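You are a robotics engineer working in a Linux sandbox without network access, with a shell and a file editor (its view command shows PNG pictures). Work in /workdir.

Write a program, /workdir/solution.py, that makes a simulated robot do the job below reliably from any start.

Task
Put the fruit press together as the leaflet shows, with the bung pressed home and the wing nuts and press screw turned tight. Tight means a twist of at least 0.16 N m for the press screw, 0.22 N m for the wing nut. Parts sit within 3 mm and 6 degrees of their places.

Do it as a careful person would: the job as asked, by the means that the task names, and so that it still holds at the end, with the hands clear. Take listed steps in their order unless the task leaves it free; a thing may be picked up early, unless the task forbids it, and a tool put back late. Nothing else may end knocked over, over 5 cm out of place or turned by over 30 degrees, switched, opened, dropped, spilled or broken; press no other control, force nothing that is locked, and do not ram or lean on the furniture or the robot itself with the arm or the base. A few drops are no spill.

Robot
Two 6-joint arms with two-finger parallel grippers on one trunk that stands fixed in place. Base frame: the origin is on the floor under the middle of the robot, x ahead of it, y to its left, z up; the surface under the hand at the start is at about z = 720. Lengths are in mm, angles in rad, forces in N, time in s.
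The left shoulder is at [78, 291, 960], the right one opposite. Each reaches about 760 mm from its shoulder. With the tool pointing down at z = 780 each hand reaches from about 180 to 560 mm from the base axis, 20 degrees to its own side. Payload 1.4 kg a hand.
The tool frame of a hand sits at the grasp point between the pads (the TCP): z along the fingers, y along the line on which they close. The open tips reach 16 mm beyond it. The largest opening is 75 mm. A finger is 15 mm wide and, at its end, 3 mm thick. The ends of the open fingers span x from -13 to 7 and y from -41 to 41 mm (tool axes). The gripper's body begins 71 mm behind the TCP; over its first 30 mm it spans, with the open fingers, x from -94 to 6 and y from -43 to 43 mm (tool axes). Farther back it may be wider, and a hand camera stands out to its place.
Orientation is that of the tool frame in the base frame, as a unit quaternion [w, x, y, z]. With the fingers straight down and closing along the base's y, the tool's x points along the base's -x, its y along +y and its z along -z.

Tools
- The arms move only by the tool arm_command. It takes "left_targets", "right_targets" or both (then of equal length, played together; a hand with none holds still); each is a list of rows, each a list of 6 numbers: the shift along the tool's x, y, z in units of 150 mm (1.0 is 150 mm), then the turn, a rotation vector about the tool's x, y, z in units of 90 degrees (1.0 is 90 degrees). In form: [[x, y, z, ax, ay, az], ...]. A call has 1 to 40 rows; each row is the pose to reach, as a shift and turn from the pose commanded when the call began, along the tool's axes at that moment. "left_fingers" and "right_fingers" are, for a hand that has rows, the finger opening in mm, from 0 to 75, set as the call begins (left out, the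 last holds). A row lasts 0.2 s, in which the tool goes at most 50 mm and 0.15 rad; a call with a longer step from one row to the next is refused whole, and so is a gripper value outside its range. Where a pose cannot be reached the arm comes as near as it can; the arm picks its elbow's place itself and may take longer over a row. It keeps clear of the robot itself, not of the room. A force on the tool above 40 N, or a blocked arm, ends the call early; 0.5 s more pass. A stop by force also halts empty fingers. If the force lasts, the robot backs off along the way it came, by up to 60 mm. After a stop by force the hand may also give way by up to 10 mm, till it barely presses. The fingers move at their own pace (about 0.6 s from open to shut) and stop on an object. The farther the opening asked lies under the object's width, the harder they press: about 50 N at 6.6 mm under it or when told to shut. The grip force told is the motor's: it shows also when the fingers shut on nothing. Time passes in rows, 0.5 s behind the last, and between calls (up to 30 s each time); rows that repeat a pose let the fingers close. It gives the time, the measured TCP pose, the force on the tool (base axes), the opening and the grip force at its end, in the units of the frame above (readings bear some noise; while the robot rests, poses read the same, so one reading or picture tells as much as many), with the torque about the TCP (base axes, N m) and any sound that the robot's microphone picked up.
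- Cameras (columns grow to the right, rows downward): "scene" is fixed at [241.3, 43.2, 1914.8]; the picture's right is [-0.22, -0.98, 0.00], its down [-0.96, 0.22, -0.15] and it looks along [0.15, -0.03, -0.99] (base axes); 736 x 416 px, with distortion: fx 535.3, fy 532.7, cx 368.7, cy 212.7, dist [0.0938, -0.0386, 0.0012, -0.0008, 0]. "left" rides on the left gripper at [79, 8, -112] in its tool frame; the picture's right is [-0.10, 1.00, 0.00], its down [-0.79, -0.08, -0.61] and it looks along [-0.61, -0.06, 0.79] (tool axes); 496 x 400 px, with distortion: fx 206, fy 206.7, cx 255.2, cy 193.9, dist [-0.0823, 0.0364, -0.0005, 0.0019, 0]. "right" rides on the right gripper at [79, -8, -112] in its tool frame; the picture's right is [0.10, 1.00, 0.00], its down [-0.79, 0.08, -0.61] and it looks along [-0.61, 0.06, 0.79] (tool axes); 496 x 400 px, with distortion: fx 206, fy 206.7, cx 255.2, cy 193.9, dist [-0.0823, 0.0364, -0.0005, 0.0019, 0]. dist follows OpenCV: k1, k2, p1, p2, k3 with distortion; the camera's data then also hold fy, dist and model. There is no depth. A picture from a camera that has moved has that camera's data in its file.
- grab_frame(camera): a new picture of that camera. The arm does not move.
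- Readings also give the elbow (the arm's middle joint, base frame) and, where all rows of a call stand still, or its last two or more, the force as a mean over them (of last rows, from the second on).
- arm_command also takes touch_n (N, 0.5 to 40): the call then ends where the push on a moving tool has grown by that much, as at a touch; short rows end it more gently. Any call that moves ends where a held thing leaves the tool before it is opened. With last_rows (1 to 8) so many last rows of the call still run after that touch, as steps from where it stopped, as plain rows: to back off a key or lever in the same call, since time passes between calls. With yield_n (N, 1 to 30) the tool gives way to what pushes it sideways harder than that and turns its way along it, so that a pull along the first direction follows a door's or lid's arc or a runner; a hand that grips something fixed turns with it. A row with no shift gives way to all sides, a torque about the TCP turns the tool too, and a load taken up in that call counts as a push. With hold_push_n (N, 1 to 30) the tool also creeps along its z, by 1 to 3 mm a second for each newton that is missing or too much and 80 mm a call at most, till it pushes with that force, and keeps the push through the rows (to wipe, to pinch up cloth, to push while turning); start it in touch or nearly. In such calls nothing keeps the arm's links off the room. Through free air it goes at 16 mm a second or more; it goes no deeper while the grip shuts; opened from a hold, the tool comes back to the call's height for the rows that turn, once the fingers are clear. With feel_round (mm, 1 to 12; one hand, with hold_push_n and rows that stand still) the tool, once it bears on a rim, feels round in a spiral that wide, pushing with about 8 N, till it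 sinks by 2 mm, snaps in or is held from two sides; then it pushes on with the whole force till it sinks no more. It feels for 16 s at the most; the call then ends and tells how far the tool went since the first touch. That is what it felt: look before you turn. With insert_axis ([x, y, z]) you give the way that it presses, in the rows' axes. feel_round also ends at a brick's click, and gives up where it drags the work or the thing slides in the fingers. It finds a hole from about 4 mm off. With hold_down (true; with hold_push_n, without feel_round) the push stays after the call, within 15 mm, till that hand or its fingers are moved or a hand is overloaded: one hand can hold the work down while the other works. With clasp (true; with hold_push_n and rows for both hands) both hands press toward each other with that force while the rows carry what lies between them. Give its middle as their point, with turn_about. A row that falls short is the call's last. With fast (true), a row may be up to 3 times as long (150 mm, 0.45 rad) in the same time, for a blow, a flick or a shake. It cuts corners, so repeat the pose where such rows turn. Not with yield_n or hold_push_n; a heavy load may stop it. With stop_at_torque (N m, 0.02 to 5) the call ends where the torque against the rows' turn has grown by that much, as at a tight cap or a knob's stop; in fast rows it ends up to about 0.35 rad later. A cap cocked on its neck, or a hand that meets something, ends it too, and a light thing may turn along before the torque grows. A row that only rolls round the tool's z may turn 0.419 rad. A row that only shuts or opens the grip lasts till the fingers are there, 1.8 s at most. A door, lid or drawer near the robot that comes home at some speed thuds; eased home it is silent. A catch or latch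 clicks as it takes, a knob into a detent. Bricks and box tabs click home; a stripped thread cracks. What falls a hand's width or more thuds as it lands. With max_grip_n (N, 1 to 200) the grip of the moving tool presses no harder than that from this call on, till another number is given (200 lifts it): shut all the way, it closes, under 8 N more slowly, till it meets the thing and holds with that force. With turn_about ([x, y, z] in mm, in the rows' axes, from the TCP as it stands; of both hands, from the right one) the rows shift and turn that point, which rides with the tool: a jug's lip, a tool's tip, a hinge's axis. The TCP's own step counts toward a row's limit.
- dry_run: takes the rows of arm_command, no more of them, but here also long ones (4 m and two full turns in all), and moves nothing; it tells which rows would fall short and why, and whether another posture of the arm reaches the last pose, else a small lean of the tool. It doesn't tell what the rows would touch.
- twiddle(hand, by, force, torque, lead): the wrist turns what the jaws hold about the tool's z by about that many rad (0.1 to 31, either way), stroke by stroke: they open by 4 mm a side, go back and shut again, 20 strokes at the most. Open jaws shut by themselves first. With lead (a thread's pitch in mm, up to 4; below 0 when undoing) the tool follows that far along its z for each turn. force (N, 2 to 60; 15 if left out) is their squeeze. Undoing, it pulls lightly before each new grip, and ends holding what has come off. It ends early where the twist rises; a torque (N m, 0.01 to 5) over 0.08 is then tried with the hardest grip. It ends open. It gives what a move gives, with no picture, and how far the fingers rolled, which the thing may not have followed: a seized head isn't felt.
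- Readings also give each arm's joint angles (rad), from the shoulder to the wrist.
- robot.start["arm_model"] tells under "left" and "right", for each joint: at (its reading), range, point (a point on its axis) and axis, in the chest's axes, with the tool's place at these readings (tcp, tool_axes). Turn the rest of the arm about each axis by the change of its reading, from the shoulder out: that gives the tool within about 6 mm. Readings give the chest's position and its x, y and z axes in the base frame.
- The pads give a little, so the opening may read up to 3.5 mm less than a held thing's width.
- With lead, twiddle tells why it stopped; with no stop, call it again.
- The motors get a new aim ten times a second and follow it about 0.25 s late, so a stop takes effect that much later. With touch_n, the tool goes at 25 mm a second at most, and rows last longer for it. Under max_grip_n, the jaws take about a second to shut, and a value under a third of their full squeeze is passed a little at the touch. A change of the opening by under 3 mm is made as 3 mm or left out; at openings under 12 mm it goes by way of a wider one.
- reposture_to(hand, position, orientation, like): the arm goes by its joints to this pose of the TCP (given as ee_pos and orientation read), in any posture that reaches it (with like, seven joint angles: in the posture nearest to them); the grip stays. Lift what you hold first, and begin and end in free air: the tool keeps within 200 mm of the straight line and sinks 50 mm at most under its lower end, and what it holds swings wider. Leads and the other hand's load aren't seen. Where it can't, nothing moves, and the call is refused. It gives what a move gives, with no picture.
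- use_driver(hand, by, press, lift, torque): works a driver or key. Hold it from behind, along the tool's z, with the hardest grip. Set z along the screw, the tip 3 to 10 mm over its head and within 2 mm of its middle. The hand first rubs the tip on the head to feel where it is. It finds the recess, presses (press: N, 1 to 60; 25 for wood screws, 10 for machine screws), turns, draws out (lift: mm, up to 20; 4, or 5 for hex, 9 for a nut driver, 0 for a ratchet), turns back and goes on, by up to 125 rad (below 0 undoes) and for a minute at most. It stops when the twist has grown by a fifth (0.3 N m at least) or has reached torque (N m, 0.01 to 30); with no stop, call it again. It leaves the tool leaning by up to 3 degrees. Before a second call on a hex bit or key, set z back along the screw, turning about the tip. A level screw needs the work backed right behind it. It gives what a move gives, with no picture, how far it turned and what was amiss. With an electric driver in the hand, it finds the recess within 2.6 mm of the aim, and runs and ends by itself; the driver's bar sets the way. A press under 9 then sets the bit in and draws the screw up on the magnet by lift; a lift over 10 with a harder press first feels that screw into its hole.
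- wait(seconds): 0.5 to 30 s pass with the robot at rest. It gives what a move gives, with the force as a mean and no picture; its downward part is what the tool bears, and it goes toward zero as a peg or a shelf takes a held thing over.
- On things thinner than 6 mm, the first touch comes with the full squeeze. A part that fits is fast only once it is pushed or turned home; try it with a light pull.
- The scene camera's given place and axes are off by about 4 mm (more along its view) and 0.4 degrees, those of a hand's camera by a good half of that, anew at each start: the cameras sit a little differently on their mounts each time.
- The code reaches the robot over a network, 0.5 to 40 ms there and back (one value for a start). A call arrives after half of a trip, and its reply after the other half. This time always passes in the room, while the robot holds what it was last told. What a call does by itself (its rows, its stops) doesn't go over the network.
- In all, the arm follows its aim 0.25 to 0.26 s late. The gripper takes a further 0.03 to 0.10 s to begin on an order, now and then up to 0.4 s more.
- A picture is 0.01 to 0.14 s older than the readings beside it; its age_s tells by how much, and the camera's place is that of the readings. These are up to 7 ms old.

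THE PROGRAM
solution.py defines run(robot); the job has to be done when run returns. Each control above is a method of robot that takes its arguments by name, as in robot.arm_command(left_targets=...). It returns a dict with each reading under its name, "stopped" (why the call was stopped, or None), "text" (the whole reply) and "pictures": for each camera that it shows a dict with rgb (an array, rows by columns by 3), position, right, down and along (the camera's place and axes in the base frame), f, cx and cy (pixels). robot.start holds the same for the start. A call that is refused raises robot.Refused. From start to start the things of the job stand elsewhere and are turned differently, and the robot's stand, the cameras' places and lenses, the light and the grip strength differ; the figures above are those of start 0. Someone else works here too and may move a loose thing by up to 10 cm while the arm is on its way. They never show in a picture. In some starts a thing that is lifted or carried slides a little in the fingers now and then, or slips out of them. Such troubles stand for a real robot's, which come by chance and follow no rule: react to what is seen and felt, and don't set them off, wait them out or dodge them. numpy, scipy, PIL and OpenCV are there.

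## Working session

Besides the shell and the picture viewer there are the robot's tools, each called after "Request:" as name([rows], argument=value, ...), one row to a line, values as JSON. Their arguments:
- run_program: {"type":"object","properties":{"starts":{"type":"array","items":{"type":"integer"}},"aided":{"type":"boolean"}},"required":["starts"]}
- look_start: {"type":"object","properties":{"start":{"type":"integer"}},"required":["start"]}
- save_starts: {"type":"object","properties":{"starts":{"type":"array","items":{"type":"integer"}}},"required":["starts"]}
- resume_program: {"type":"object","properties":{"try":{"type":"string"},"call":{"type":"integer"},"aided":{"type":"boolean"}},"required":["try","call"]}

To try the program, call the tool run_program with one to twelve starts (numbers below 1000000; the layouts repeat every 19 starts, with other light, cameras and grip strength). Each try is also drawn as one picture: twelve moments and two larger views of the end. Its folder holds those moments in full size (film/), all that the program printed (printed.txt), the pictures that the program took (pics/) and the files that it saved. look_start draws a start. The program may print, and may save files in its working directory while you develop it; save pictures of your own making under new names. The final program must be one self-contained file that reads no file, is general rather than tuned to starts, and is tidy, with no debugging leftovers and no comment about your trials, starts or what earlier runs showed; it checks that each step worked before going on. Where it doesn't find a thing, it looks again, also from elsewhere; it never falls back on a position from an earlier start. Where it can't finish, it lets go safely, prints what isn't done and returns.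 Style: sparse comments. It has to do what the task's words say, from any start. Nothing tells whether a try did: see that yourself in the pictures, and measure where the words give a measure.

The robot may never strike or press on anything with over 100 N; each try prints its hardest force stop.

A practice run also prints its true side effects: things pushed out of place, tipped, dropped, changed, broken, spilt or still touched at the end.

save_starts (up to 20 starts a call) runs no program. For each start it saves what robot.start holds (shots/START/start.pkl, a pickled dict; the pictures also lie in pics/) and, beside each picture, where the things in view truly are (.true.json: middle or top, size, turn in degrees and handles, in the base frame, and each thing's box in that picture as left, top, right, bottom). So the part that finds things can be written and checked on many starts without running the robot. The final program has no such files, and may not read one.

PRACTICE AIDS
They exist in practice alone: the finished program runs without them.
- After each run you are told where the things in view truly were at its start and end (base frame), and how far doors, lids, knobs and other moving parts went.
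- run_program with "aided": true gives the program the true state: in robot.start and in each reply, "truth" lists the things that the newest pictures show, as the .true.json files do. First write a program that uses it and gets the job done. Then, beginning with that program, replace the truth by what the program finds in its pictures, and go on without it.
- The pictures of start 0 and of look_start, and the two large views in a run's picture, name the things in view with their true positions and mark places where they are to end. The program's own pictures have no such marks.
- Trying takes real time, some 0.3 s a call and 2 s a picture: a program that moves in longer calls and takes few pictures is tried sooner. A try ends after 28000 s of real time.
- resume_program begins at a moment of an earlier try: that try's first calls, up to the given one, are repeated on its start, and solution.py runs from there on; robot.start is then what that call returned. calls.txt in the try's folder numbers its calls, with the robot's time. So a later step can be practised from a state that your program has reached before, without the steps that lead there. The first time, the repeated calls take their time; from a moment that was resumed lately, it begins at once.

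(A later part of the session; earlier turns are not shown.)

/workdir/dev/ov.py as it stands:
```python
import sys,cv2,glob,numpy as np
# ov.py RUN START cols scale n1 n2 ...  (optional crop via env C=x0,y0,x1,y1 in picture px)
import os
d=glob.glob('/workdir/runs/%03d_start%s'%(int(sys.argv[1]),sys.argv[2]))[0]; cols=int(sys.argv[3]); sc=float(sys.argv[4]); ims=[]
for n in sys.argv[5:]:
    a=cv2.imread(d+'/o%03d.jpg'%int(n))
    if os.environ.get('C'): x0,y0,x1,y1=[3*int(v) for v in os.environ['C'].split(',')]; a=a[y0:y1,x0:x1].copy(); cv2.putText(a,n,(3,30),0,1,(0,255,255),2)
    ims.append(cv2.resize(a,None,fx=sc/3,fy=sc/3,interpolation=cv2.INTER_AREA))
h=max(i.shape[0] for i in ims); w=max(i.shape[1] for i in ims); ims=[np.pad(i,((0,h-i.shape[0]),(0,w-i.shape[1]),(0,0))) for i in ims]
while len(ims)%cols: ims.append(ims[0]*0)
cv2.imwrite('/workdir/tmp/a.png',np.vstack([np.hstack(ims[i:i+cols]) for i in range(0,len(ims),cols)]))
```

```bash
cd /workdir; cat src/h_carry.py
```

```text
# ---------------------------------------------------------------- taking and putting

HOVER, SHUT = 8.0, 1.5
TIP = np.array([2.5, 0, 11.0])


class Carrier(Hands):
    def spot(self, arm, thing):
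        """Looks at a thing that is to be taken, and at its neighbours."""
        room, root = self.room, thing.holder or thing
        view = self.look(arm, root)
        whole = not thing.part.small or view.inside(view.project(thing.corners), 12).all()
        if thing.holder:
            room.adjust([view], {thing: spread(0.7, 0.7, 0.5, 1.5, 1.5, 2)}, reaches=(2, 1.5))
        elif whole and thing.part.small and len(thing.part.rests) > 1:
            room.reconsider(view, thing, 0.25)
        elif whole and thing.part.alike:
            room.refine([view], thing)
        fit, count = room.agreement([view], thing)
        dbg("  spot", thing, fit, count, room.tint([view], thing))
        dbg_view(room, view)
        place = thing.middle
        for other in room.known():
            if other.holder is None and other not in (self.base, self.leaflet):
                if np.linalg.norm(other.middle - place) < 130 + other.part.size and room.absent(view, other):
                    dbg("  absent", other)
                    other.lose()
        if thing.found and count > 20 and fit < 0.25:
            thing.lose()
        if self.lost():
            raise Failed(f"the {self.lost()[0].part.name} is not where it was")

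    def clear_above(self, thing, tool, gap):
        """By how much the tool must rise to have its fingers just above the thing."""
        return float(np.clip(thing.corners[:, 2].max() + 10 - carry(tool, fingertips(gap))[:, 2].min(), 10, 45))

    def grip(self, arm, thing, grasp, width, pinch=False):
        """Goes down on the thing and shuts the fingers; a pinch is gentle, and of any width."""
        rise, opening = Stop(thing.pose).rise, width + (PINCH_SPARE if pinch else SPARE)
        self.trying = arm, thing.pose @ grasp
        self.travel(arm, arm.solve(shift(z=rise) @ thing.pose @ grasp), opening)
        close = self.clear_above(thing, thing.pose @ grasp, opening)
        for height in (close, 0):
            planned = thing.pose @ grasp
            self.spot(arm, thing)
            goal = thing.pose @ grasp
            cramped = self.planner.crowd_cost(arm, goal[None], np.array([opening]), Stop(thing.pose), [thing], -1.0)
            if cramped[0] >= NO_WAY or np.abs(displacement(planned, goal) * np.repeat([1, 40], 3)).max() > 10:
                self.trying = None
                raise Failed(f"the {thing.part.name} lies otherwise")
            if not height:
                arm.settle(shift(z=close) @ goal, 1.2, TIP)
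            arm.line(shift(z=height) @ goal, 20 if height else 8, free=bool(height))
        arm.settle(goal, 1.0, TIP, 2, free=False)
        dbg("  at grasp", arm.miss(goal))
        low = carry(goal, fingertips(opening))[:, 2].min() - thing.corners[:, 2].min()
        if thing.part.slim and low < 5:
            arm.follow(arm.solve(pose(p=np.outer([0.5, 1], -(low + 2) * UP)) @ goal), (TIP, -1.0 * UP), False)
            dbg("  on table", arm.miss(goal), low)
            arm.fingers(0, max_grip_n=12 if pinch else 200)
        error = offset(inv(arm.pose) @ goal) * [1, 0, 1, 0, 1, 0]
        arm.relax(0, max_grip_n=12 if pinch else 200)
        dbg("  gap", arm.gap, width, arm.miss(goal))
        if arm.gap < SHUT or not pinch and not -5 < arm.gap - width < 2.5:
            arm.fingers(opening)
            raise Failed(f"the {thing.part.name} was missed")
        thing.hand_to(arm, nudge(error) @ inv(grasp))
        arm.cargo, arm.held_gap, arm.held_at, arm.held_as, arm.mishaps = thing, arm.gap, arm.pose, thing.local, 0

    def take(self, arm, thing, grasp, width, pinch=False):
        aside, rise = self.planner.way_out(thing), Stop(thing.pose).rise
        self.grip(arm, thing, grasp, width, pinch)
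        if aside.any():
            dbg("  aside", aside)
            arm.line(pose(p=aside) @ arm.pose, 8, free=False)
        arm.line(shift(z=rise) @ arm.pose, 15, free=False)

    def make_way(self, thing, plan):
        """Sets aside a loose part without which the plan can be made. Tells whether there was one."""
        places = {other: other.local for other in self.room.known()
                  if other.holder is None and other.part.holds and other is not thing and other not in self.waiting}
        for other in places:
            other.local = None
        best = plan()
        for other in sorted(places, key=lambda other: -other.part.size) if best else []:
            other.local = places[other]
            still = plan()
            best, other.local = still or best, other.local if still else None
        blockers = [other for other in places if other.local is None] if best else []
        for other in places:
            other.local = places[other]
        if blockers:
            dbg("MAKE WAY", blockers[0])
            self.waiting.append(thing)
            self.place(blockers[0], self.planner.set_downs(blockers[0], [thing.middle, best[-1].where[:3, 3], self.base.middle]))
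            self.waiting.pop()
        return bool(blockers)

    def rake(self, thing):
        """Pushes a thing along the table with a stave. It has to be looked for afterwards."""
        staves = sorted((stave for stave in self.staves if stave.holder is self.rack),
                        key=lambda stave: np.linalg.norm(stave.middle - self.base.middle))
        for stave, (start, way) in ((stave, rake) for stave in staves[:4] for rake in self.planner.rakes(thing, stave)[:8]):
            stop, pocket = Stop(inv(self.base.pose) @ start, self.base, 36), Stop(stave.local, self.rack, 25)
            taste = functools.partial(self.planner.way_cost, stop, way)
            if self.planner.plan(stave, [stop], (), taste):
                break
        else:
            thing.lose()
            raise Failed(f"no way to take the {thing.part.name}")
        dbg("RAKE", start, way)
        arm, stop, goal = self.bring(stave, [stop], (), taste)
        self.lower(arm, goal, stop.entry)
        arm.line(pose(p=way) @ goal, 5, free=False)
        dbg("  raked", arm.miss(pose(p=way) @ goal, arm.foot))
        arm.line(pose(p=stop.rise * UP - 8 * unit(way)) @ arm.pose, 12, free=False)
        thing.put(pose(p=way) @ thing.pose)
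        thing.lose()
        self.place(stave, [pocket])

    def shove(self, thing):
        """Takes a thing that can't be taken properly by any hold to a better place."""
        slim, planner = thing.part.slim, self.planner
        stops = planner.set_downs(thing) if slim else planner.roomier(thing)
        plan = planner.plan(thing, stops, rough=True)
        if plan:
            _, arm, grasp, width, stop = plan
            (self.take if slim else self.grip)(arm, thing, grasp, width, pinch=slim)
            self.put_down(arm, stop, slim)
        elif not self.make_way(thing, lambda: planner.plan(thing, stops, rough=True)):
            self.rake(thing)
        self.find()

    def put_down(self, arm, stop, lifted=True):
        """Sets down what the hand holds, however it sits in the fingers. It has to be looked for afterwards."""
        thing, goal = arm.cargo, stop.where @ inv(arm.cargo.local)
        if lifted:
            self.travel(arm, arm.solve(shift(z=stop.rise) @ goal))
        arm.line(goal, 10, free=False)
        self.release(arm, stop)
        thing.lose()

    def put_aside(self, arm):
        """Sets down what the hand holds, in the open if it can, else where it was taken."""
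        thing = arm.cargo
        taken = arm.held_at @ thing.local
        plan = self.planner.plan(thing, [Stop(place) for place in self.planner.free_places(thing, taken)])
        self.put_down(arm, plan[-1] if plan else Stop(taken))

    def inspect(self, arm, view, knocked):
        """Fits the held thing to the view. It may have slid down in the fingers, or also have swung or turned there."""
        room, thing, best = self.room, arm.cargo, (-1, None)
        down, before = unit(-arm.pose[2, :3] * [1, 0, 1]), thing.local
        drops = pose(p=np.outer(np.arange(14), down))
        guesses = [(drops @ thing.local, 2.5, 0.8), (drops @ arm.held_as, 2.5, 0.8)]
        if knocked or thing.part.rocks:
            drop, swing = grid(np.arange(-3, 14), span(30, 1.5)).T
            guesses.append((pose(ry(swing), np.outer(drop, down)) @ arm.held_as, 0, 3.8))
        if thing.part.skews:
            drop, skew, x, y = grid(np.arange(0, 8, 1.5), span(5, 0.5), span(3, 1), span(1.5, 0.75)).T
            moves = pose(turn(np.outer(np.radians(skew), down)), np.outer(drop, down) + np.c_[x, y, 0 * x])
            guesses.append((moves @ arm.held_as, 0, 0.8))
        for places, head_start, ay in guesses:
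            thing.local = places[0] if head_start else before
            room.choose([view], thing, arm.pose @ places, 1.0, head_start)
            room.adjust([view], {thing: spread_about(arm.pose, thing.pose, x=1.2, y=1, z=1.2, ax=1, ay=ay, az=1)})
            fit, count = room.agreement([view], thing)
            dbg("    guess", offset(thing.local @ inv(arm.held_as)) * np.repeat([1, 57.3], 3), fit, count)
            if fit > 1.15 * best[0] + 3 / (count + 1):
                best = fit, thing.local
        thing.local = best[1]
        dbg("  in hand", offset(thing.local @ inv(before)) * np.repeat([1, 57.3], 3), best[0], fit, count)
        dbg_view(room, view)

    def sight(self, arm, stop, knocked=False):
        """Looks at the held thing and its place together; gives the tool's pose that puts it there."""
        self.inspect(arm, self.look(arm, stop.on), knocked or arm.mishaps > 0)
        goal = stop.where @ inv(arm.cargo.local)
        cramped = self.planner.crowd_cost(arm, goal[None], np.array([arm.gap]), stop, [arm.cargo], -4.0)[0]
        if cramped >= NO_WAY or arm.margin(arm.solve(shift(z=stop.entry + HOVER) @ goal)) < 0:
            raise Failed(f"the {arm.cargo.part.name} can't be put there as it is held")
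        return goal

    def approach(self, arm, stop):
        """Brings the held thing to just above the place where it enters."""
        top, above = shift(z=stop.rise) @ stop.where @ inv(arm.cargo.local), shift(z=stop.entry + HOVER)
        self.trying = arm, stop.where @ inv(arm.cargo.local)
        self.travel(arm, arm.solve(top if stop.peek is None else pose(p=stop.peek) @ top))
        goal = self.sight(arm, stop)
        if stop.peek is not None or np.linalg.norm(displacement(top, goal)[3:]) > 0.15:
            arm.line(shift(z=stop.rise) @ goal, 12)
        arm.line(above @ goal, 12)
        for _ in range(3 if stop.on else 0):
            goal = self.sight(arm, stop)
            if arm.miss(above @ goal, arm.foot)[2] > HOVER - 2:
                arm.line(shift(z=HOVER + 4) @ arm.pose, 8, free=False)
            dbg("  off", arm.miss(above @ goal, arm.foot))
            near = np.linalg.norm(arm.miss(goal, arm.foot)[:2]) < 4
            arm.settle(above @ goal, 0.7, arm.foot)
            if near:
                break
        dbg("  settled", arm.miss(above @ goal, arm.foot))
        return goal

    def wiggle(self, arm, goal, radius, push=2.0, stretch=1.0):
        """Takes the foot of the held thing round a circle, bearing down lightly. It may be stretched in the line of sight."""
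        circle = at_height(ngon(radius, 8) * [1, stretch], 0) @ rz(heading(goal[:3, 1])).T
        arm.follow(arm.solve(pose(p=np.r_[circle, 0.6 * circle, [[0, 0, 0]]]) @ goal), (arm.foot, -push * UP), False)

    def lower(self, arm, goal, entry):
        """Lowers the held thing into its place, feeling round where it catches, or at least till it can be let go."""
        radii, drift = [1.2, 2, 2, 3, 3, 4, 2.5, 1.5], np.zeros(3)
        left = -arm.miss(goal, arm.foot)[2]
        if not entry:
            arm.line(goal, 5, free=False)
            return arm.follow(arm.solve(pose(p=np.outer([-2, -4, -6], UP)) @ goal), (arm.foot, -0.5 * UP), False, 2)
        while left > 2.5:
            if np.linalg.norm(arm.miss(goal, arm.foot)[:2]) > 9:
                raise Failed(f"the {arm.cargo.part.name} went astray")
            height = max(left - (HOVER + 10 if left > entry else 20), -2)
            arm.line(pose(p=drift + height * UP) @ goal, 5 if left > entry else 8, free=False)
            left = -arm.miss(goal, arm.foot)[2]
            dbg("  lower", height, arm.miss(goal, arm.foot), arm.force)
            caught = left
            while left > max(height, 0) + 3.2 and left > caught - 4:
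                slid = max(carry(arm.pose, arm.held_as[:3, 3])[2] - arm.cargo.pose[2, 3], 0)
                deep = left + slid < entry - max(8, entry / 6)
                if not radii and deep and np.linalg.norm(arm.miss(goal, arm.foot)[:2]) < 5.5:
                    return
                if not radii:
                    raise Failed(f"the {arm.cargo.part.name} doesn't go in")
                radius, on_rim = radii.pop(0), left > entry - 4
                if on_rim:
                    drift[:2] = np.clip(drift + 0.6 * arm.miss(goal, arm.foot), -6, 6)[:2]
                self.wiggle(arm, pose(p=drift + max(left - 4, -2) * UP) @ goal, radius, stretch=1.8 if on_rim and radius > 2 else 1)
                left = -arm.miss(goal, arm.foot)[2]
                dbg("  wiggle", arm.miss(goal, arm.foot), arm.force)
            if height < 0 and left < 3.2:
                return
            drift[:] = 0

    def back_out(self, arm, thing):
        """Draws the open fingers out from under the thing, if they are there."""
        hand, back = arm.balls(arm.q, arm.gap)[:-13], -unit(arm.pose[:3, 2] * [1, 1, 0])
        lifts = np.outer(np.arange(0, 40, 3), [0, 0, 1, 0])[:, None]
        for distance in range(0, 60, 3):
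            room = self.room.clearance(hand + lifts + np.r_[distance * back, 0], [thing], floor=False).min()
            if room > (7 if distance else -2.5):
                break
        if distance:
            dbg("  back out", distance)
            arm.line(pose(p=distance * back) @ arm.pose, 6, free=False)

    def release(self, arm, stop, sure=False):
        """Lets go and, unless sure of it, looks whether the thing sits in its seat."""
        thing = arm.cargo
        arm.relax()
        arm.cargo, aside = None, (thing.pose - stop.where)[:3, 3] * [1, 1, 0] * (stop.on is None)
        thing.put(pose(p=aside) @ (stop.where if stop.lands is None else stop.lands), stop.on)
        arm.fingers(arm.gap + stop.spare + 1.5)
        self.back_out(arm, thing)
        top = shift(z=stop.rise) @ arm.pose
        arm.line(shift(z=self.clear_above(thing, arm.pose, arm.gap) + 8) @ arm.pose, 8, free=False)
        if stop.on and not sure:
            self.check(self.look(arm, stop.on), thing, stop.entry)
        arm.line(top, 20, free=False)

    def empty_hands(self, keep=None):
        """Puts back what the hands hold, but for the thing to keep."""
        for arm in self.arms:
            if arm.cargo not in (None, keep):
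                self.put_aside(arm)
                self.find()

    def bring(self, thing, goals, middles=(), taste=None):
        """Carries the thing to just above one of the goals, if need be putting it down to take it anew."""
        self.empty_hands(thing)
        for _ in range(7):
            self.need(thing)
            plan = self.planner.plan(thing, goals, middles, taste)
            if plan is None:
                if thing.holder in self.arms:
                    self.empty_hands()
                elif not self.make_way(thing, lambda: self.planner.plan(thing, goals, middles, taste)):
                    self.shove(thing)
                continue
            _, arm, grasp, width, stop = plan
            if arm.cargo is None:
                self.take(arm, thing, grasp, width)
            goal = self.approach(arm, stop)
            if stop in goals:
                return arm, stop, goal
            self.lower(arm, goal, stop.entry)
            self.release(arm, stop)
        raise Failed(f"the {thing.part.name} can't be taken the right way")

    def place(self, thing, goals, middles=(), taste=None):
        if any(goal.holds(thing) for goal in goals):
            return
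        arm, stop, goal = self.bring(thing, goals, middles, taste)
        self.lower(arm, goal, stop.entry)
        self.release(arm, stop)

    def check(self, view, thing, entry):
        """Makes sure that a thing sits in its place, and not above or beside it."""
        room, seat, results = self.room, thing.pose, []
        for shifts in ([[0, 0, 0]], np.outer(np.arange(5, entry + 12, 1.5), UP)):
            room.choose([view], thing, pose(p=shifts) @ seat, 1.0)
            room.adjust([view], {thing: spread(0.7, 0.7, 1.5, 1.5, 1.5, 1)})
            fit, count = room.agreement([view], *room.family(thing.holder))
            results.append((*room.agreement([view], thing), fit * (count + 3), room.evidence(view, thing), thing.pose))
            dbg("PLACED", thing, offset(inv(seat) @ thing.pose) * np.repeat([1, 57.3], 3), *room.agreement([view], thing))
            thing.put(seat, thing.holder)
        dbg_view(room, view)
        (fit, count, hits, *seated), (high_fit, _, high_hits, *raised) = results
        dbg("  hits", hits, high_hits)
        evidence, where = raised if high_fit > 1.15 * fit + 3 / (count + 1) and high_hits > hits + 1 else seated
        if evidence < (0.6 if thing.part.broad and count > 70 else 0.4):
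            thing.lose()
            raise Failed(f"the {thing.part.name} is not in its place")
        if where[2, 3] > seat[2, 3] + 4:
            thing.put(where, thing.holder)
            raise Failed(f"the {thing.part.name} is not seated")

    def withdraw(self):
        """After a mishap: takes the hands straight up, and puts down what is badly held."""
        for arm in self.arms:
            low = carry(arm.pose, fingertips(arm.gap))[:, 2].min()
            if arm.cargo and arm.gap < SHUT:
                arm.cargo.lose()
                arm.cargo = None
            if not arm.cargo and arm.gap > SHUT and arm.squeeze > 5:
                arm.relax(arm.gap + 12)
            if arm.cargo:
                low = min(low, arm.cargo.corners[:, 2].min())
            if low < ABOVE_ALL - 10:
                arm.line(shift(z=ABOVE_ALL - low) @ arm.pose, 15, free=False)
            arm.mishaps += 1
            if arm.cargo and (abs(arm.gap - arm.held_gap) > 4 or arm.mishaps > 3):
                self.put_aside(arm)

    def attempt(self, step, *details):
        """Does a step; after a mishap, again and by preference in another way."""
        self.planner.shunned = []
        for tries_left in range(19, -1, -1):
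            try:
                self.trying, self.waiting = None, []
                self.withdraw()
                self.find()
                return step(*details)
            except Exception as why:
                dbg("FAILED", why, "" if isinstance(why, Failed) else "CRASH " + __import__("traceback").format_exc())
                self.planner.shunned += [self.trying] if self.trying else []
                for thing in self.room.things:
                    thing.sought = False
                if not tries_left:
                    raise
```

```bash
cd /workdir; cat src/e_vision.py
```

```text
# ---------------------------------------------------------------- pictures

# Brightness, red to green and green to blue, as logarithms against the table: middle and spread.
COLOURS = {
    "steel": ((0.55, -0.145, -0.15), (0.5, 0.06, 0.06)),
    "brown": ((-0.7, 0.22, 0.2), (0.4, 0.09, 0.14)),
    "wood": ((-0.1, 0.17, 0.34), (0.5, 0.08, 0.11)),
    "red": ((-0.4, 0.8, 0.0), (0.9, 0.35, 0.2)),
    "black": ((-0.7, -0.11, -0.12), (0.45, 0.07, 0.07)),
    "brass": ((0.2, 0.06, 0.55), (0.9, 0.09, 0.22)),
    "cream": ((0.85, -0.12, -0.02), (0.35, 0.06, 0.07)),
}
WORK_AREA = (240.0, 770.0, -560.0, 620.0)


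def around(point, half):
    return point[0] - half, point[0] + half, point[1] - half, point[1] + half


class View:
    def __init__(self, picture, mount, q, balls):
        self.mount, self.q, self.balls, self.correction = mount, q, balls, mount.correction
        self.pose = self.camera(mount.errors)
        self.focal = np.array([picture["f"], picture.get("fy", picture["f"])])
        self.centre = np.array([picture["cx"], picture["cy"]], float)
        self.dist = np.array(picture.get("dist", np.zeros(5)), float)
        self.rgb = cv2.GaussianBlur(picture["rgb"].astype(np.float32), (0, 0), 0.6)
        self.root = np.sqrt(self.rgb + 10)
        self.size = np.array(self.rgb.shape[1::-1])
        self.maps = {}

    def camera(self, errors):
        return self.correction @ self.mount.camera(self.q, errors)

    @property
    def eye(self):
        return self.pose[:3, 3]

    def project(self, points):
        local = (points - self.eye) @ self.pose[:3, :3]
        depth = np.maximum(local[..., 2], 1e-3)
        x, y = (np.clip(local[..., i] / depth, -2, 2) for i in (0, 1))
        k1, k2, p1, p2, k3 = self.dist
        r = x * x + y * y
        g = np.maximum(1 + r * (k1 + r * (k2 + r * k3)), 0.7) + 2 * (p1 * y + p2 * x)
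        return np.stack([x * g + p2 * r, y * g + p1 * r], -1) * self.focal + self.centre

    def inside(self, uv, border=3):
        return ((uv > border) & (uv < self.size - 1 - border)).all(-1)

    def open_to(self, points):
        """Which points are in the picture and not behind an arm."""
        clear = self.inside(self.project(points))
        balls = carry(self.pose, self.balls[:, :3]) - self.eye
        clear[clear] = ~pierced(points[clear] - self.eye, balls, self.balls[:, 3]).any(1)
        return clear

    def sample(self, image, uv, method=cv2.INTER_LINEAR):
        uv = uv.astype(np.float32)
        return np.concatenate([cv2.remap(image, uv[i:i + 30000], None, method) for i in range(0, len(uv), 30000)])

    def pixel_size(self, point):
        return np.linalg.norm(point - self.eye) / self.focal[0]

    def table_tone(self):
        table = at_height(grid(np.arange(290, 660, 15), np.arange(-400, 500, 15)), TABLE)
        return np.median(np.log(self.sample(self.rgb, self.project(table[self.open_to(table)])[None])[0] + 8), 0)

    def colour(self, name):
        """How much each pixel looks like the colour, 0 to 1."""
        if "tone" not in self.maps:
            logs = np.log(self.rgb + 8) - self.mount.tone
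            self.maps["tone"] = logs @ np.float32([[1 / 3, 1, 0], [1 / 3, -1, 1], [1 / 3, 0, -1]])
        if name not in self.maps:
            middle, width = np.float32(COLOURS[name])
            self.maps[name] = np.exp(-0.25 * (((self.maps["tone"] - middle) / width) ** 2).sum(2) ** 1.5)
        return self.maps[name]

    def grain(self, blur):
        """The direction of the edge at each pixel, as a vector at twice its angle."""
        if blur not in self.maps:
            gx, gy = (cv2.Sobel(self.root, -1, i, 1 - i) / 8 for i in (1, 0))
            tensor = np.dstack([(gx * gx - gy * gy).sum(2), 2 * (gx * gy).sum(2), (gx * gx + gy * gy).sum(2)])
            tensor /= tensor[..., 2:] + 0.12
            self.maps[blur] = cv2.GaussianBlur(tensor[..., :2], (0, 0), blur)
        return self.maps[blur]

    def normals(self, points, tangents):
        along = unit(self.project(points + 0.5 * tangents) - self.project(points))
        return along[..., ::-1] * [-1, 1]

    def support(self, points, normals, blur):
        """Summed agreement of the picture with each set of edge points."""
        grain = self.sample(self.grain(blur), self.project(points).reshape(-1, points.shape[-2], 2))
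        nx, ny = np.moveaxis(normals, -1, 0)
        grain = grain.reshape(points.shape[:-1] + (2,))
        return (grain[..., 0] * (nx * nx - ny * ny) + grain[..., 1] * 2 * nx * ny).sum(-1)

    def match(self, uv, normals, reach):
        """How far along its normal the nearest clear edge lies from each point, and how clear it is."""
        steps = np.arange(-reach - 1.5, reach + 1.51, 0.5)
        lines = uv[:, None] + normals[:, None] * steps[:, None]
        along = normals[:, None, ::-1] * [1, -1]
        profile = sum(self.sample(self.root, lines + k * along, cv2.INTER_CUBIC) for k in (-1, 0, 1)) / 3
        slope = np.linalg.norm(profile[:, 2:] - profile[:, :-2], axis=2)
        peak = (slope[:, 1:-1] >= slope[:, 2:]) & (slope[:, 1:-1] > slope[:, :-2])
        merit = peak * np.minimum(slope[:, 1:-1], 1.5) * np.exp(-(steps[2:-2] / reach) ** 2)
        i, j = np.arange(len(uv)), merit.argmax(1) + 1
        a, b, c = slope[i, j - 1], slope[i, j], slope[i, j + 1]
        fine = np.clip(0.25 * (a - c) / np.minimum(a - 2 * b + c, -1e-6), -0.5, 0.5)
        return steps[j + 1] + fine, peak.any(1) * np.clip((b - 0.15) / 0.5, 0, 1)


class Room:
    """What stands where, and the fitting of that to pictures."""

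    def __init__(self, arms):
        self.arms, self.things, self.area = arms, [], WORK_AREA

    def add(self, part, local=None, holder=None):
        self.things.append(Thing(part, local, holder))
        return self.things[-1]

    def known(self):
        return [thing for thing in self.things if thing.found]

    def hidden(self, eye, points, things):
        hidden = np.zeros(len(points), bool)
        if things:
            poses = np.array([thing.pose for thing in things])
            middles = carry(poses, [[thing.part.middle] for thing in things])[:, 0]
            near = pierced(points - eye, middles - eye, np.array([thing.part.size for thing in things]))
            for thing, M, rays in zip(things, inv(poses), near.T):
                rays = rays & ~hidden
                if rays.any():
                    hidden[rays] = thing.part.hides(carry(M, eye), carry(M, points[rays]))
        return hidden

    def covered(self, view, points, things=None):
        covered = ~view.open_to(points)
        covered[~covered] = self.hidden(view.eye, points[~covered], self.known() if things is None else things)
        return covered

    def outline(self, view, things):
        """The edge points of things that the view shows, their directions and whose they are."""
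        points, tangents, owners = [np.zeros((0, 3))], [np.zeros((0, 3))], [np.zeros(0, int)]
        for k, thing in enumerate(things):
            M = thing.pose
            p, t = thing.part.edges(carry(inv(M), view.eye))
            points.append(carry(M, p))
            tangents.append(t @ M[:3, :3].T)
            owners.append(np.full(len(p), k))
        points, tangents, owners = np.vstack(points), np.vstack(tangents), np.concatenate(owners)
        shown = ~self.covered(view, points) & (np.abs((unit(points - view.eye) * tangents).sum(1)) < 0.985)
        return points[shown], tangents[shown], owners[shown]

    def family(self, thing):
        return [other for other in self.known() if other.rides(thing)]

    def agreement(self, views, *things):
        """How well the views bear the things out, 0 to 1, and how many edge points they show of them."""
        hits, count = 0.0, 0
        for view in views:
            points, tangents, _ = self.outline(view, things)
            if len(points):
                normals = view.normals(points, tangents)
                gap, weight = view.match(view.project(points), normals, 1.5)
                grain = view.sample(view.grain(0.5), view.project(points)[None])[0]
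                lined_up = (grain * np.c_[normals[:, 0] ** 2 - normals[:, 1] ** 2, 2 * normals.prod(1)]).sum(1)
                hits += ((weight > 0.05) * (lined_up > 0.5 * np.linalg.norm(grain, axis=1)) * np.exp(-(gap / 0.9) ** 4)).sum()
                count += len(points)
        return hits / (count + 3), count

    def hues(self, views, thing, spots, screens):
        """For each spot of the thing that the screens leave in sight, how much it has the thing's colour."""
        values, spots = [], carry(thing.pose, spots)
        for view in views if len(spots) else []:
            shown = spots[~self.covered(view, spots, screens)]
            if len(shown):
                values += list(view.sample(view.colour(thing.part.colour), view.project(shown)[None])[0])
        return np.array(values)

    def tint(self, views, thing):
        values = self.hues(views, thing, thing.part.spots, [other for other in self.known() if other is not thing])
        return values.sum() / (len(values) + 1)

    def shade(self, views, point):
        """How bright a small spot is against the surface round it, as a logarithm."""
        probes, ratios = point + at_height(np.r_[ngon(2, 4), ngon(10, 8)], 0), [0.0]
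        for view in views:
            if view.open_to(probes).all():
                light = np.log(view.sample(view.rgb, view.project(probes)[None])[0].mean(1) + 8)
                ratios.append(light[:4].mean() - np.median(light[4:]))
        return np.mean(ratios)

    def adjust(self, views, movers, marks=(), reaches=(3, 2, 1.5), learn=False):
        """Fits the movers (thing: spread) to the views. With marks, things that stay, it fits the cameras too."""
        things = [t for t in self.known() if t in marks or any(t.rides(mover) for mover in movers)]
        cameras = learn or bool(marks)
        mounts = list(dict.fromkeys(view.mount for view in views)) if cameras else []
        bases = {**movers, **{m: np.linalg.cholesky(m.doubt) for m in mounts},
                 **{view: view.mount.jitter for view in views if cameras}}
        ends = np.cumsum([basis.shape[1] for basis in bases.values()])
        slot = {key: slice(end - basis.shape[1], end) for (key, basis), end in zip(bases.items(), ends)}
        x, first = np.zeros(ends[-1]), {thing: thing.pose for thing in movers}
        links = {view: np.zeros((6, len(x))) for view in views}
        given = {view: view.camera(view.mount.errors) for view in views}
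        for view in views if cameras else []:
            probes = [view.camera(view.mount.errors + 0.01 * d) for d in bases[view.mount].T]
            links[view][:, slot[view.mount]] = 100 * displacement(given[view], np.array(probes)).T
            links[view][:, slot[view]] = bases[view]
        if cameras:
            stack = np.vstack([links[view] / np.repeat([1, 0.003], 3)[:, None] for view in views])
            moved = np.concatenate([displacement(given[view], view.pose) / np.repeat([1, 0.003], 3) for view in views])
            x = np.linalg.solve(stack.T @ stack + 1e-3 * np.eye(len(x)), stack.T @ moved)

        def apply():
            for thing, basis in movers.items():
                thing.put(displaced(first[thing], basis @ x[slot[thing]]), thing.holder)
            for view in views if cameras else []:
                errors = view.mount.errors + bases[view.mount] @ x[slot[view.mount]]
                view.pose = displaced(view.camera(errors), bases[view] @ x[slot[view]])

        information = np.eye(len(x))
        for reach in reaches:
            found = {}
            for view in views:
                points, tangents, owners = self.outline(view, things)
                if len(points):
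                    uv, normals = view.project(points), view.normals(points, tangents)
                    gap, weight = view.match(uv, normals, reach)
                    local = inv(np.array([t.pose for t in things]))[owners] @ np.c_[points, np.ones(len(uv))][..., None]
                    found[view] = local, owners, uv + normals * gap[:, None], normals, weight
            for _ in range(2):
                information, pull = np.eye(len(x)), -x
                poses = np.array([thing.pose for thing in things])
                for view, (local, owners, target, normals, weight) in found.items():
                    points = (poses[owners] @ local)[:, :3, 0]
                    uv = view.project(points)
                    gap = ((target - uv) * normals).sum(1)
                    rate = np.stack([((view.project(points + d) - uv) * normals).sum(1) for d in 0.1 * np.eye(3)], 1) * 10
                    J = -np.c_[rate, np.cross(points - view.eye, rate)] @ links[view]
                    for thing, basis in movers.items():
                        own = np.array([t.rides(thing) for t in things])[owners]
                        J[own, slot[thing]] = np.c_[rate, np.cross(points - thing.pose[:3, 3], rate)][own] @ basis
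                    w = weight / (1 + (gap / (0.3 * reach)) ** 2) ** 2 / 0.6 ** 2
                    information = information + J.T @ (J * w[:, None])
                    pull = pull + J.T @ (w * gap)
                x = x + np.linalg.solve(information, pull)
                apply()
        doubt = np.linalg.inv(information)
        for mount in mounts if learn else []:
            mount.errors = mount.errors + bases[mount] @ x[slot[mount]]
            mount.doubt = bases[mount] @ doubt[slot[mount], slot[mount]] @ bases[mount].T

    def swivel(self, view, things, limit):
        """Turns the view's camera, by up to limit degrees, to where it best shows the things."""
        for half, step, blur in ((limit, 0.9, 2.5), (1.0, 0.33, 1.0)):
            points, tangents, _ = self.outline(view, things)
            if len(points) < 30:
                return
            thin = len(points) // 160 + 1
            points, tangents = points[::thin], tangents[::thin]
            spins = turn(np.radians(grid(span(half, step), span(half, step), span(half, 2 * step))) @ view.pose[:3, :3].T)
            scores = view.support((points - view.eye) @ spins + view.eye, view.normals(points, tangents), blur)
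            view.pose = pose(spins[scores.argmax()] @ view.pose[:3, :3], view.eye)

    def choose(self, views, thing, poses, blur, head_start=0.0):
        """Puts the thing at the one of these poses that the views bear out best. The first may have a head start."""
        moves, scores = poses @ inv(thing.pose), np.r_[head_start, np.zeros(len(poses) - 1)]
        for view in views:
            points, tangents, _ = self.outline(view, self.family(thing))
            if len(points) > 5:
                thin = len(points) // 100 + 1
                for i in range(0, len(poses), 1500):
                    M = moves[i:i + 1500]
                    moved = carry(M, points[::thin])
                    normals = view.normals(moved, tangents[::thin] @ np.swapaxes(M[:, :3, :3], 1, 2))
                    scores[i:i + 1500] += view.support(moved, normals, blur)
        if scores.any():
            thing.put(poses[scores.argmax()], thing.holder)

    def best_views(self, views, point, size, n=3):
        """The views that show the place most closely."""
        probes = point + np.r_[at_height(ngon(0.6 * size, 6), 0), [12 * UP]]
        merits = [(~self.covered(view, probes)).mean() ** 2 / view.pixel_size(point) for view in views]
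        return [views[i] for i in np.argsort(merits)[::-1][:n] if merits[i] > 0]

    def silhouette(self, view, things):
        mask = np.zeros(view.rgb.shape[:2], np.uint8)
        for thing in things:
            for solid in thing.part.solids:
                corners = carry(thing.pose, solid)
                if ((corners - view.eye) @ view.pose[:3, 2]).min() > 20:
                    cv2.fillConvexPoly(mask, cv2.convexHull(np.int32(view.project(corners).round())), 1)
        return mask

    def vacant(self, view):
        """The pixels that show none of the known things."""
        return np.float32(1 - cv2.dilate(self.silhouette(view, self.known()), np.ones((3, 3))))

    def spill(self, view, thing):
        """How much the thing's colour goes on beyond its outline."""
        gaps = cv2.distanceTransform(1 - self.silhouette(view, [thing]), cv2.DIST_L2, 3)
        pixel = view.pixel_size(thing.middle)
        band = (gaps > 1.5 + 2 / pixel) & (gaps < 3 + 9 / pixel) & (self.vacant(view) > 0)
        return view.colour(thing.part.colour)[band].sum() / (band.sum() + 10)

    def hints(self, views, thing, area, level):
        """Places in the area where the colours suggest the thing, best first, each with a way to lie."""
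        (x0, y0), (x1, y1) = np.maximum(area, self.area)[::2], np.minimum(area, self.area)[1::2]
        step = 1.5 if thing.part.small else 3.0
        xs, ys = np.arange(x0, max(x1, x0 + 20), step), np.arange(y0, max(y1, y0 + 20), step)
        places, hints = grid(xs, ys), []
        masks = [self.vacant(view) if level == TABLE else np.ones_like(view.rgb[..., 0]) for view in views]
        for rest, period, faces in thing.part.rests:
            total, weights = 0.0, 5e-2
            for face, (view, mask) in itertools.product(np.atleast_1d(faces), zip(views, masks)):
                points = at_height(places, level + face)
                coarse = points.reshape(len(xs), len(ys), 3)[2::4, 2::4]
                shown = np.float32(view.open_to(coarse.reshape(-1, 3))).reshape(coarse.shape[:2])
                if shown.any():
                    uv = view.project(points).reshape(len(xs), len(ys), 2)
                    weight = cv2.resize(shown, uv.shape[1::-1]) * view.sample(mask, uv) / view.pixel_size(points.mean(0))
                    total, weights = total + weight * view.sample(view.colour(thing.part.colour), uv), weights + weight
            if np.ndim(total) == 0:
                break
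            plan, best = np.float32(total / weights), np.zeros((len(xs), len(ys)), np.float32)
            half = int(thing.part.size / step) + 8
            for yaw in np.arange(0, period or 1, 15):
                mask = np.zeros((2 * half + 1,) * 2, np.uint8)
                for solid in thing.part.solids:
                    corners = carry(pose(rz(yaw)) @ rest, solid)[:, 1::-1] / step + half
                    cv2.fillConvexPoly(mask, cv2.convexHull(np.int32(corners.round())), 1)
                ring = cv2.dilate(mask, np.ones((11, 11))) - cv2.dilate(mask, np.ones((3, 3)))
                best = np.maximum(best, cv2.filter2D(plan, -1, np.float32(mask / mask.sum() - 0.8 * ring / ring.sum())))
            peaks = np.flatnonzero((best == cv2.dilate(best, np.ones((13, 13)))) & (best > 0.06))
            hints += [(best.flat[i], places[i], rest, period) for i in peaks]
        return [hint[1:] for hint in sorted(hints, key=lambda hint: -hint[0])]

    def try_at(self, views, thing, place, rest, period, level, half):
        """Tries all turns and small shifts of the thing about a place, and leaves it at the best."""
        pixel = min(view.pixel_size(np.r_[place, level]) for view in views)
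        step = max(1.5 * pixel, half / 5)
        shifts = at_height(grid(span(half, step), span(half, step)), 0)
        turns = span(15, min(15, np.degrees(1.5 * step / thing.part.size))) if period else np.zeros(1)
        best = (-np.inf,)
        for yaw in np.arange(0, period or 1, 30):
            thing.put(pose(rz(yaw), (*place, level)) @ rest)
            centre, scores, count = np.r_[place, level], 0.0, 15
            for view in views:
                points, tangents, _ = self.outline(view, self.family(thing))
                if len(points):
                    thin = len(points) // 120 + 1
                    spun = (points[::thin] - centre) @ np.swapaxes(rz(turns), 1, 2) + centre
                    normals = view.normals(spun, tangents[::thin] @ np.swapaxes(rz(turns), 1, 2))
                    scores = scores + view.support(spun[:, None] + shifts[:, None], normals[:, None], 1.0)
                    count += spun.shape[1]
            if count > 15 and scores.max() / count > best[0]:
                i, j = np.unravel_index(scores.argmax(), scores.shape)
                best = scores.max() / count, pose(rz(yaw + turns[i]), centre + shifts[j]) @ rest
        if len(best) > 1:
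            thing.put(best[1])

    def merit(self, views, thing):
        fit, count = self.agreement(views, thing)
        colour = self.tint(views, thing) - (2 * self.spill(views[0], thing) if thing.part.slim else 0)
        return fit * np.clip(0.5 + colour / 0.4, 0, 1) * min(1.0, count / 50 if len(views) > 1 else count / 25)

    def evidence(self, view, thing, unseen=1.0):
        """How well edges and colour bear the thing out, if the view shows enough of it."""
        fit, count = self.agreement([view], thing)
        return fit + min(self.tint([view], thing), 0.2) if count > 15 else unseen

    def absent(self, view, thing):
        """Whether the view plainly shows the thing's place without it."""
        others, place = [other for other in self.known() if not other.rides(thing)], thing.local
        if self.covered(view, carry(thing.pose, thing.part.spots), others).mean() > 0.3 or self.tint([view], thing) > 0.08:
            return False
        fit = self.agreement([view], thing)[0]
        self.adjust([view], {thing: spread(3, 3, 1, az=3)}, reaches=(6, 4, 2))
        fit, thing.local = max(fit, self.agreement([view], thing)[0] - 0.1), place
        return fit < 0.2

    def refine(self, views, thing, reaches=(3, 2, 1.5)):
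        """Fits a thing that rests on something level, also in the turns that look alike, and tells how well it fits."""
        freedom = np.c_[spread(4, 4, 0.4, az=8), spread_about(thing.pose, thing.pose, az=5 * thing.part.small)]
        self.adjust(views, {thing: freedom}, reaches=reaches)
        first, floor, results = thing.pose, thing.corners[:, 2].min(), []
        shifts = pose(p=at_height(grid(span(5, 1), span(5, 1)), 0))
        for other in [None] + [np.eye(4)] * thing.part.small + thing.part.alike:
            if other is not None:
                thing.put(first @ other, thing.holder)
                if thing.corners[:, 2].min() < floor - 1:
                    continue
                if thing.part.small:
                    self.choose(views, thing, shifts @ thing.pose, 1.0)
                self.adjust(views, {thing: freedom}, reaches=reaches)
            fit, count = self.agreement(views, thing)
            signs = self.hues(views, thing, thing.part.telltale, self.known()) - 0.3
            stays = other is None or np.trace(other) > 3.99
            results.append(((fit - 0.3) * count + 8 * signs.sum() + 30 * self.tint(views, thing) + 5 * stays, thing.local))
        dbg("  alike", np.array([result[0] for result in results])) if thing.part.alike else None
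        thing.local = max(results, key=lambda result: result[0])[1]
        merit, M = self.merit(views, thing), thing.pose
        if thing.part.pitch and slant(M) > 45:
            # A nut that has rolled onto one wing is gripped as if it lay level.
            thing.put(M @ pose(rz(-np.degrees(np.arctan(M[2, 0] / M[2, 1])))), thing.holder)
        return merit

    def grope(self, views, thing):
        """Fits a thing that may lie askew, on top of something. It stays as it is unless that fits clearly better."""
        rng, first, results = np.random.default_rng(0), shift(z=4) @ thing.pose, [(1.2 * self.merit(views, thing), thing.local)]
        for _ in range(4):
            thing.put(first, thing.holder)
            for size, blur in ((1, 3.0), (0.5, 2.0), (0.25, 1.0)):
                moves = rng.normal(0, size, (1500, 6)) @ spread(6, 6, 7, 7, 7, 5)
                self.choose(views, thing, displaced(thing.pose, moves), blur)
            self.adjust(views, {thing: spread(2, 2, 2, 2, 2, 2)}, reaches=(4, 3, 2, 1.5))
            if thing.corners[:, 2].min() > TABLE - 3:
                results.append((self.merit(views, thing), thing.local))
        thing.local = max(results, key=lambda result: result[0])[1]

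    def search(self, views, thing, area=WORK_AREA, level=TABLE, least=0.42, shun=(), askew=False):
        """Looks for the thing, unless it is borne out best where it is. If it isn't found, it keeps no place."""
        best, known = (least, None), thing.pose if thing.found else None
        thing.local = thing.holder = None
        taken = self.known()
        hints = [hint for hint in self.hints(views, thing, area, level)
                 if (askew or self.room_at(np.r_[hint[0], level + 5], taken) > 0)
                 and all(np.linalg.norm(hint[0] - place[:2]) > 15 for place in shun)]
        for hint in [None] * (known is not None) + hints[:3 + 2 * len(thing.part.rests)]:
            if best[0] > 0.62 and (len(thing.part.rests) == 1 or np.linalg.norm(hint[0] - best[1][:2, 3]) > 25):
                continue
            thing.local = None
            near = self.best_views(views, np.r_[hint[0] if hint else known[:2, 3], level + 15], thing.part.size)
            if not near:
                continue
            if hint:
                place, half = hint[0], 6 + thing.part.size / 8
                for wider in (1,) if thing.part.small else (2.2, 1):
                    self.try_at(near, thing, place, *hint[1:], level, wider * half)
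                    place = (thing.pose @ inv(hint[1]))[:2, 3]
            else:
                thing.put(known)
            if askew:
                self.grope(near, thing)
            merit = self.refine(near, thing) + 0.03 * (hint is None)
            dbg("  try", thing, merit)
            if merit > best[0] and self.room_at(carry(thing.pose, thing.part.spots), taken) > (-3 if askew else -1.5):
                best = merit, thing.pose
        thing.local = best[1]
        return thing.found

    def reconsider(self, view, thing, least):
        """Looks for a loose thing anew, in all its ways to lie, where it is taken to be."""
        level, place = thing.corners[:, 2].min(), thing.local
        area, askew = around(thing.middle, 30 + thing.part.size / 2), not thing.part.slim and slant(thing.pose) > 1
        if not self.search([view], thing, area, level if level > TABLE + 8 else TABLE, least, askew=askew):
            thing.local = place
            return False
        return True

    def room_at(self, points, things):
        points = np.atleast_2d(points)
        return self.clearance(np.c_[points, np.zeros(len(points))], things, floor=False)

    def clearance(self, balls, things, cap=40.0, floor=True):
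        """The least distance of each set of balls from the things and the table."""
        flat = balls.reshape(-1, 4)
        gaps = np.minimum(flat[:, 2] - flat[:, 3] - TABLE, cap) if floor else np.full(len(flat), cap, float)
        for thing in things:
            reach = thing.part.size + cap + flat[:, 3]
            near = np.flatnonzero(((flat[:, :3] - thing.middle) ** 2).sum(1) < reach ** 2)
            for frame, (hx, hy, hz, corner, wall) in thing.part.bulk if len(near) else []:
                x, y, z = (np.abs(carry(inv(thing.pose @ frame), flat[near, :3])) - [hx - corner, hy - corner, hz]).T
                side = np.hypot(np.maximum(x, 0), np.maximum(y, 0)) + np.minimum(np.maximum(x, y), 0) - corner
                side = np.maximum(side, -side - wall)
                gap = np.hypot(np.maximum(side, 0), np.maximum(z, 0)) + np.minimum(np.maximum(side, z), 0)
                gaps[near] = np.minimum(gaps[near], gap - flat[near, 3])
        return gaps.reshape(balls.shape[:-1]).min(-1)
```

```bash
cd /workdir/dev; python3 ov.py 069 66 3 1 117 118 121 124 127 130
```

```text
(no output)
```

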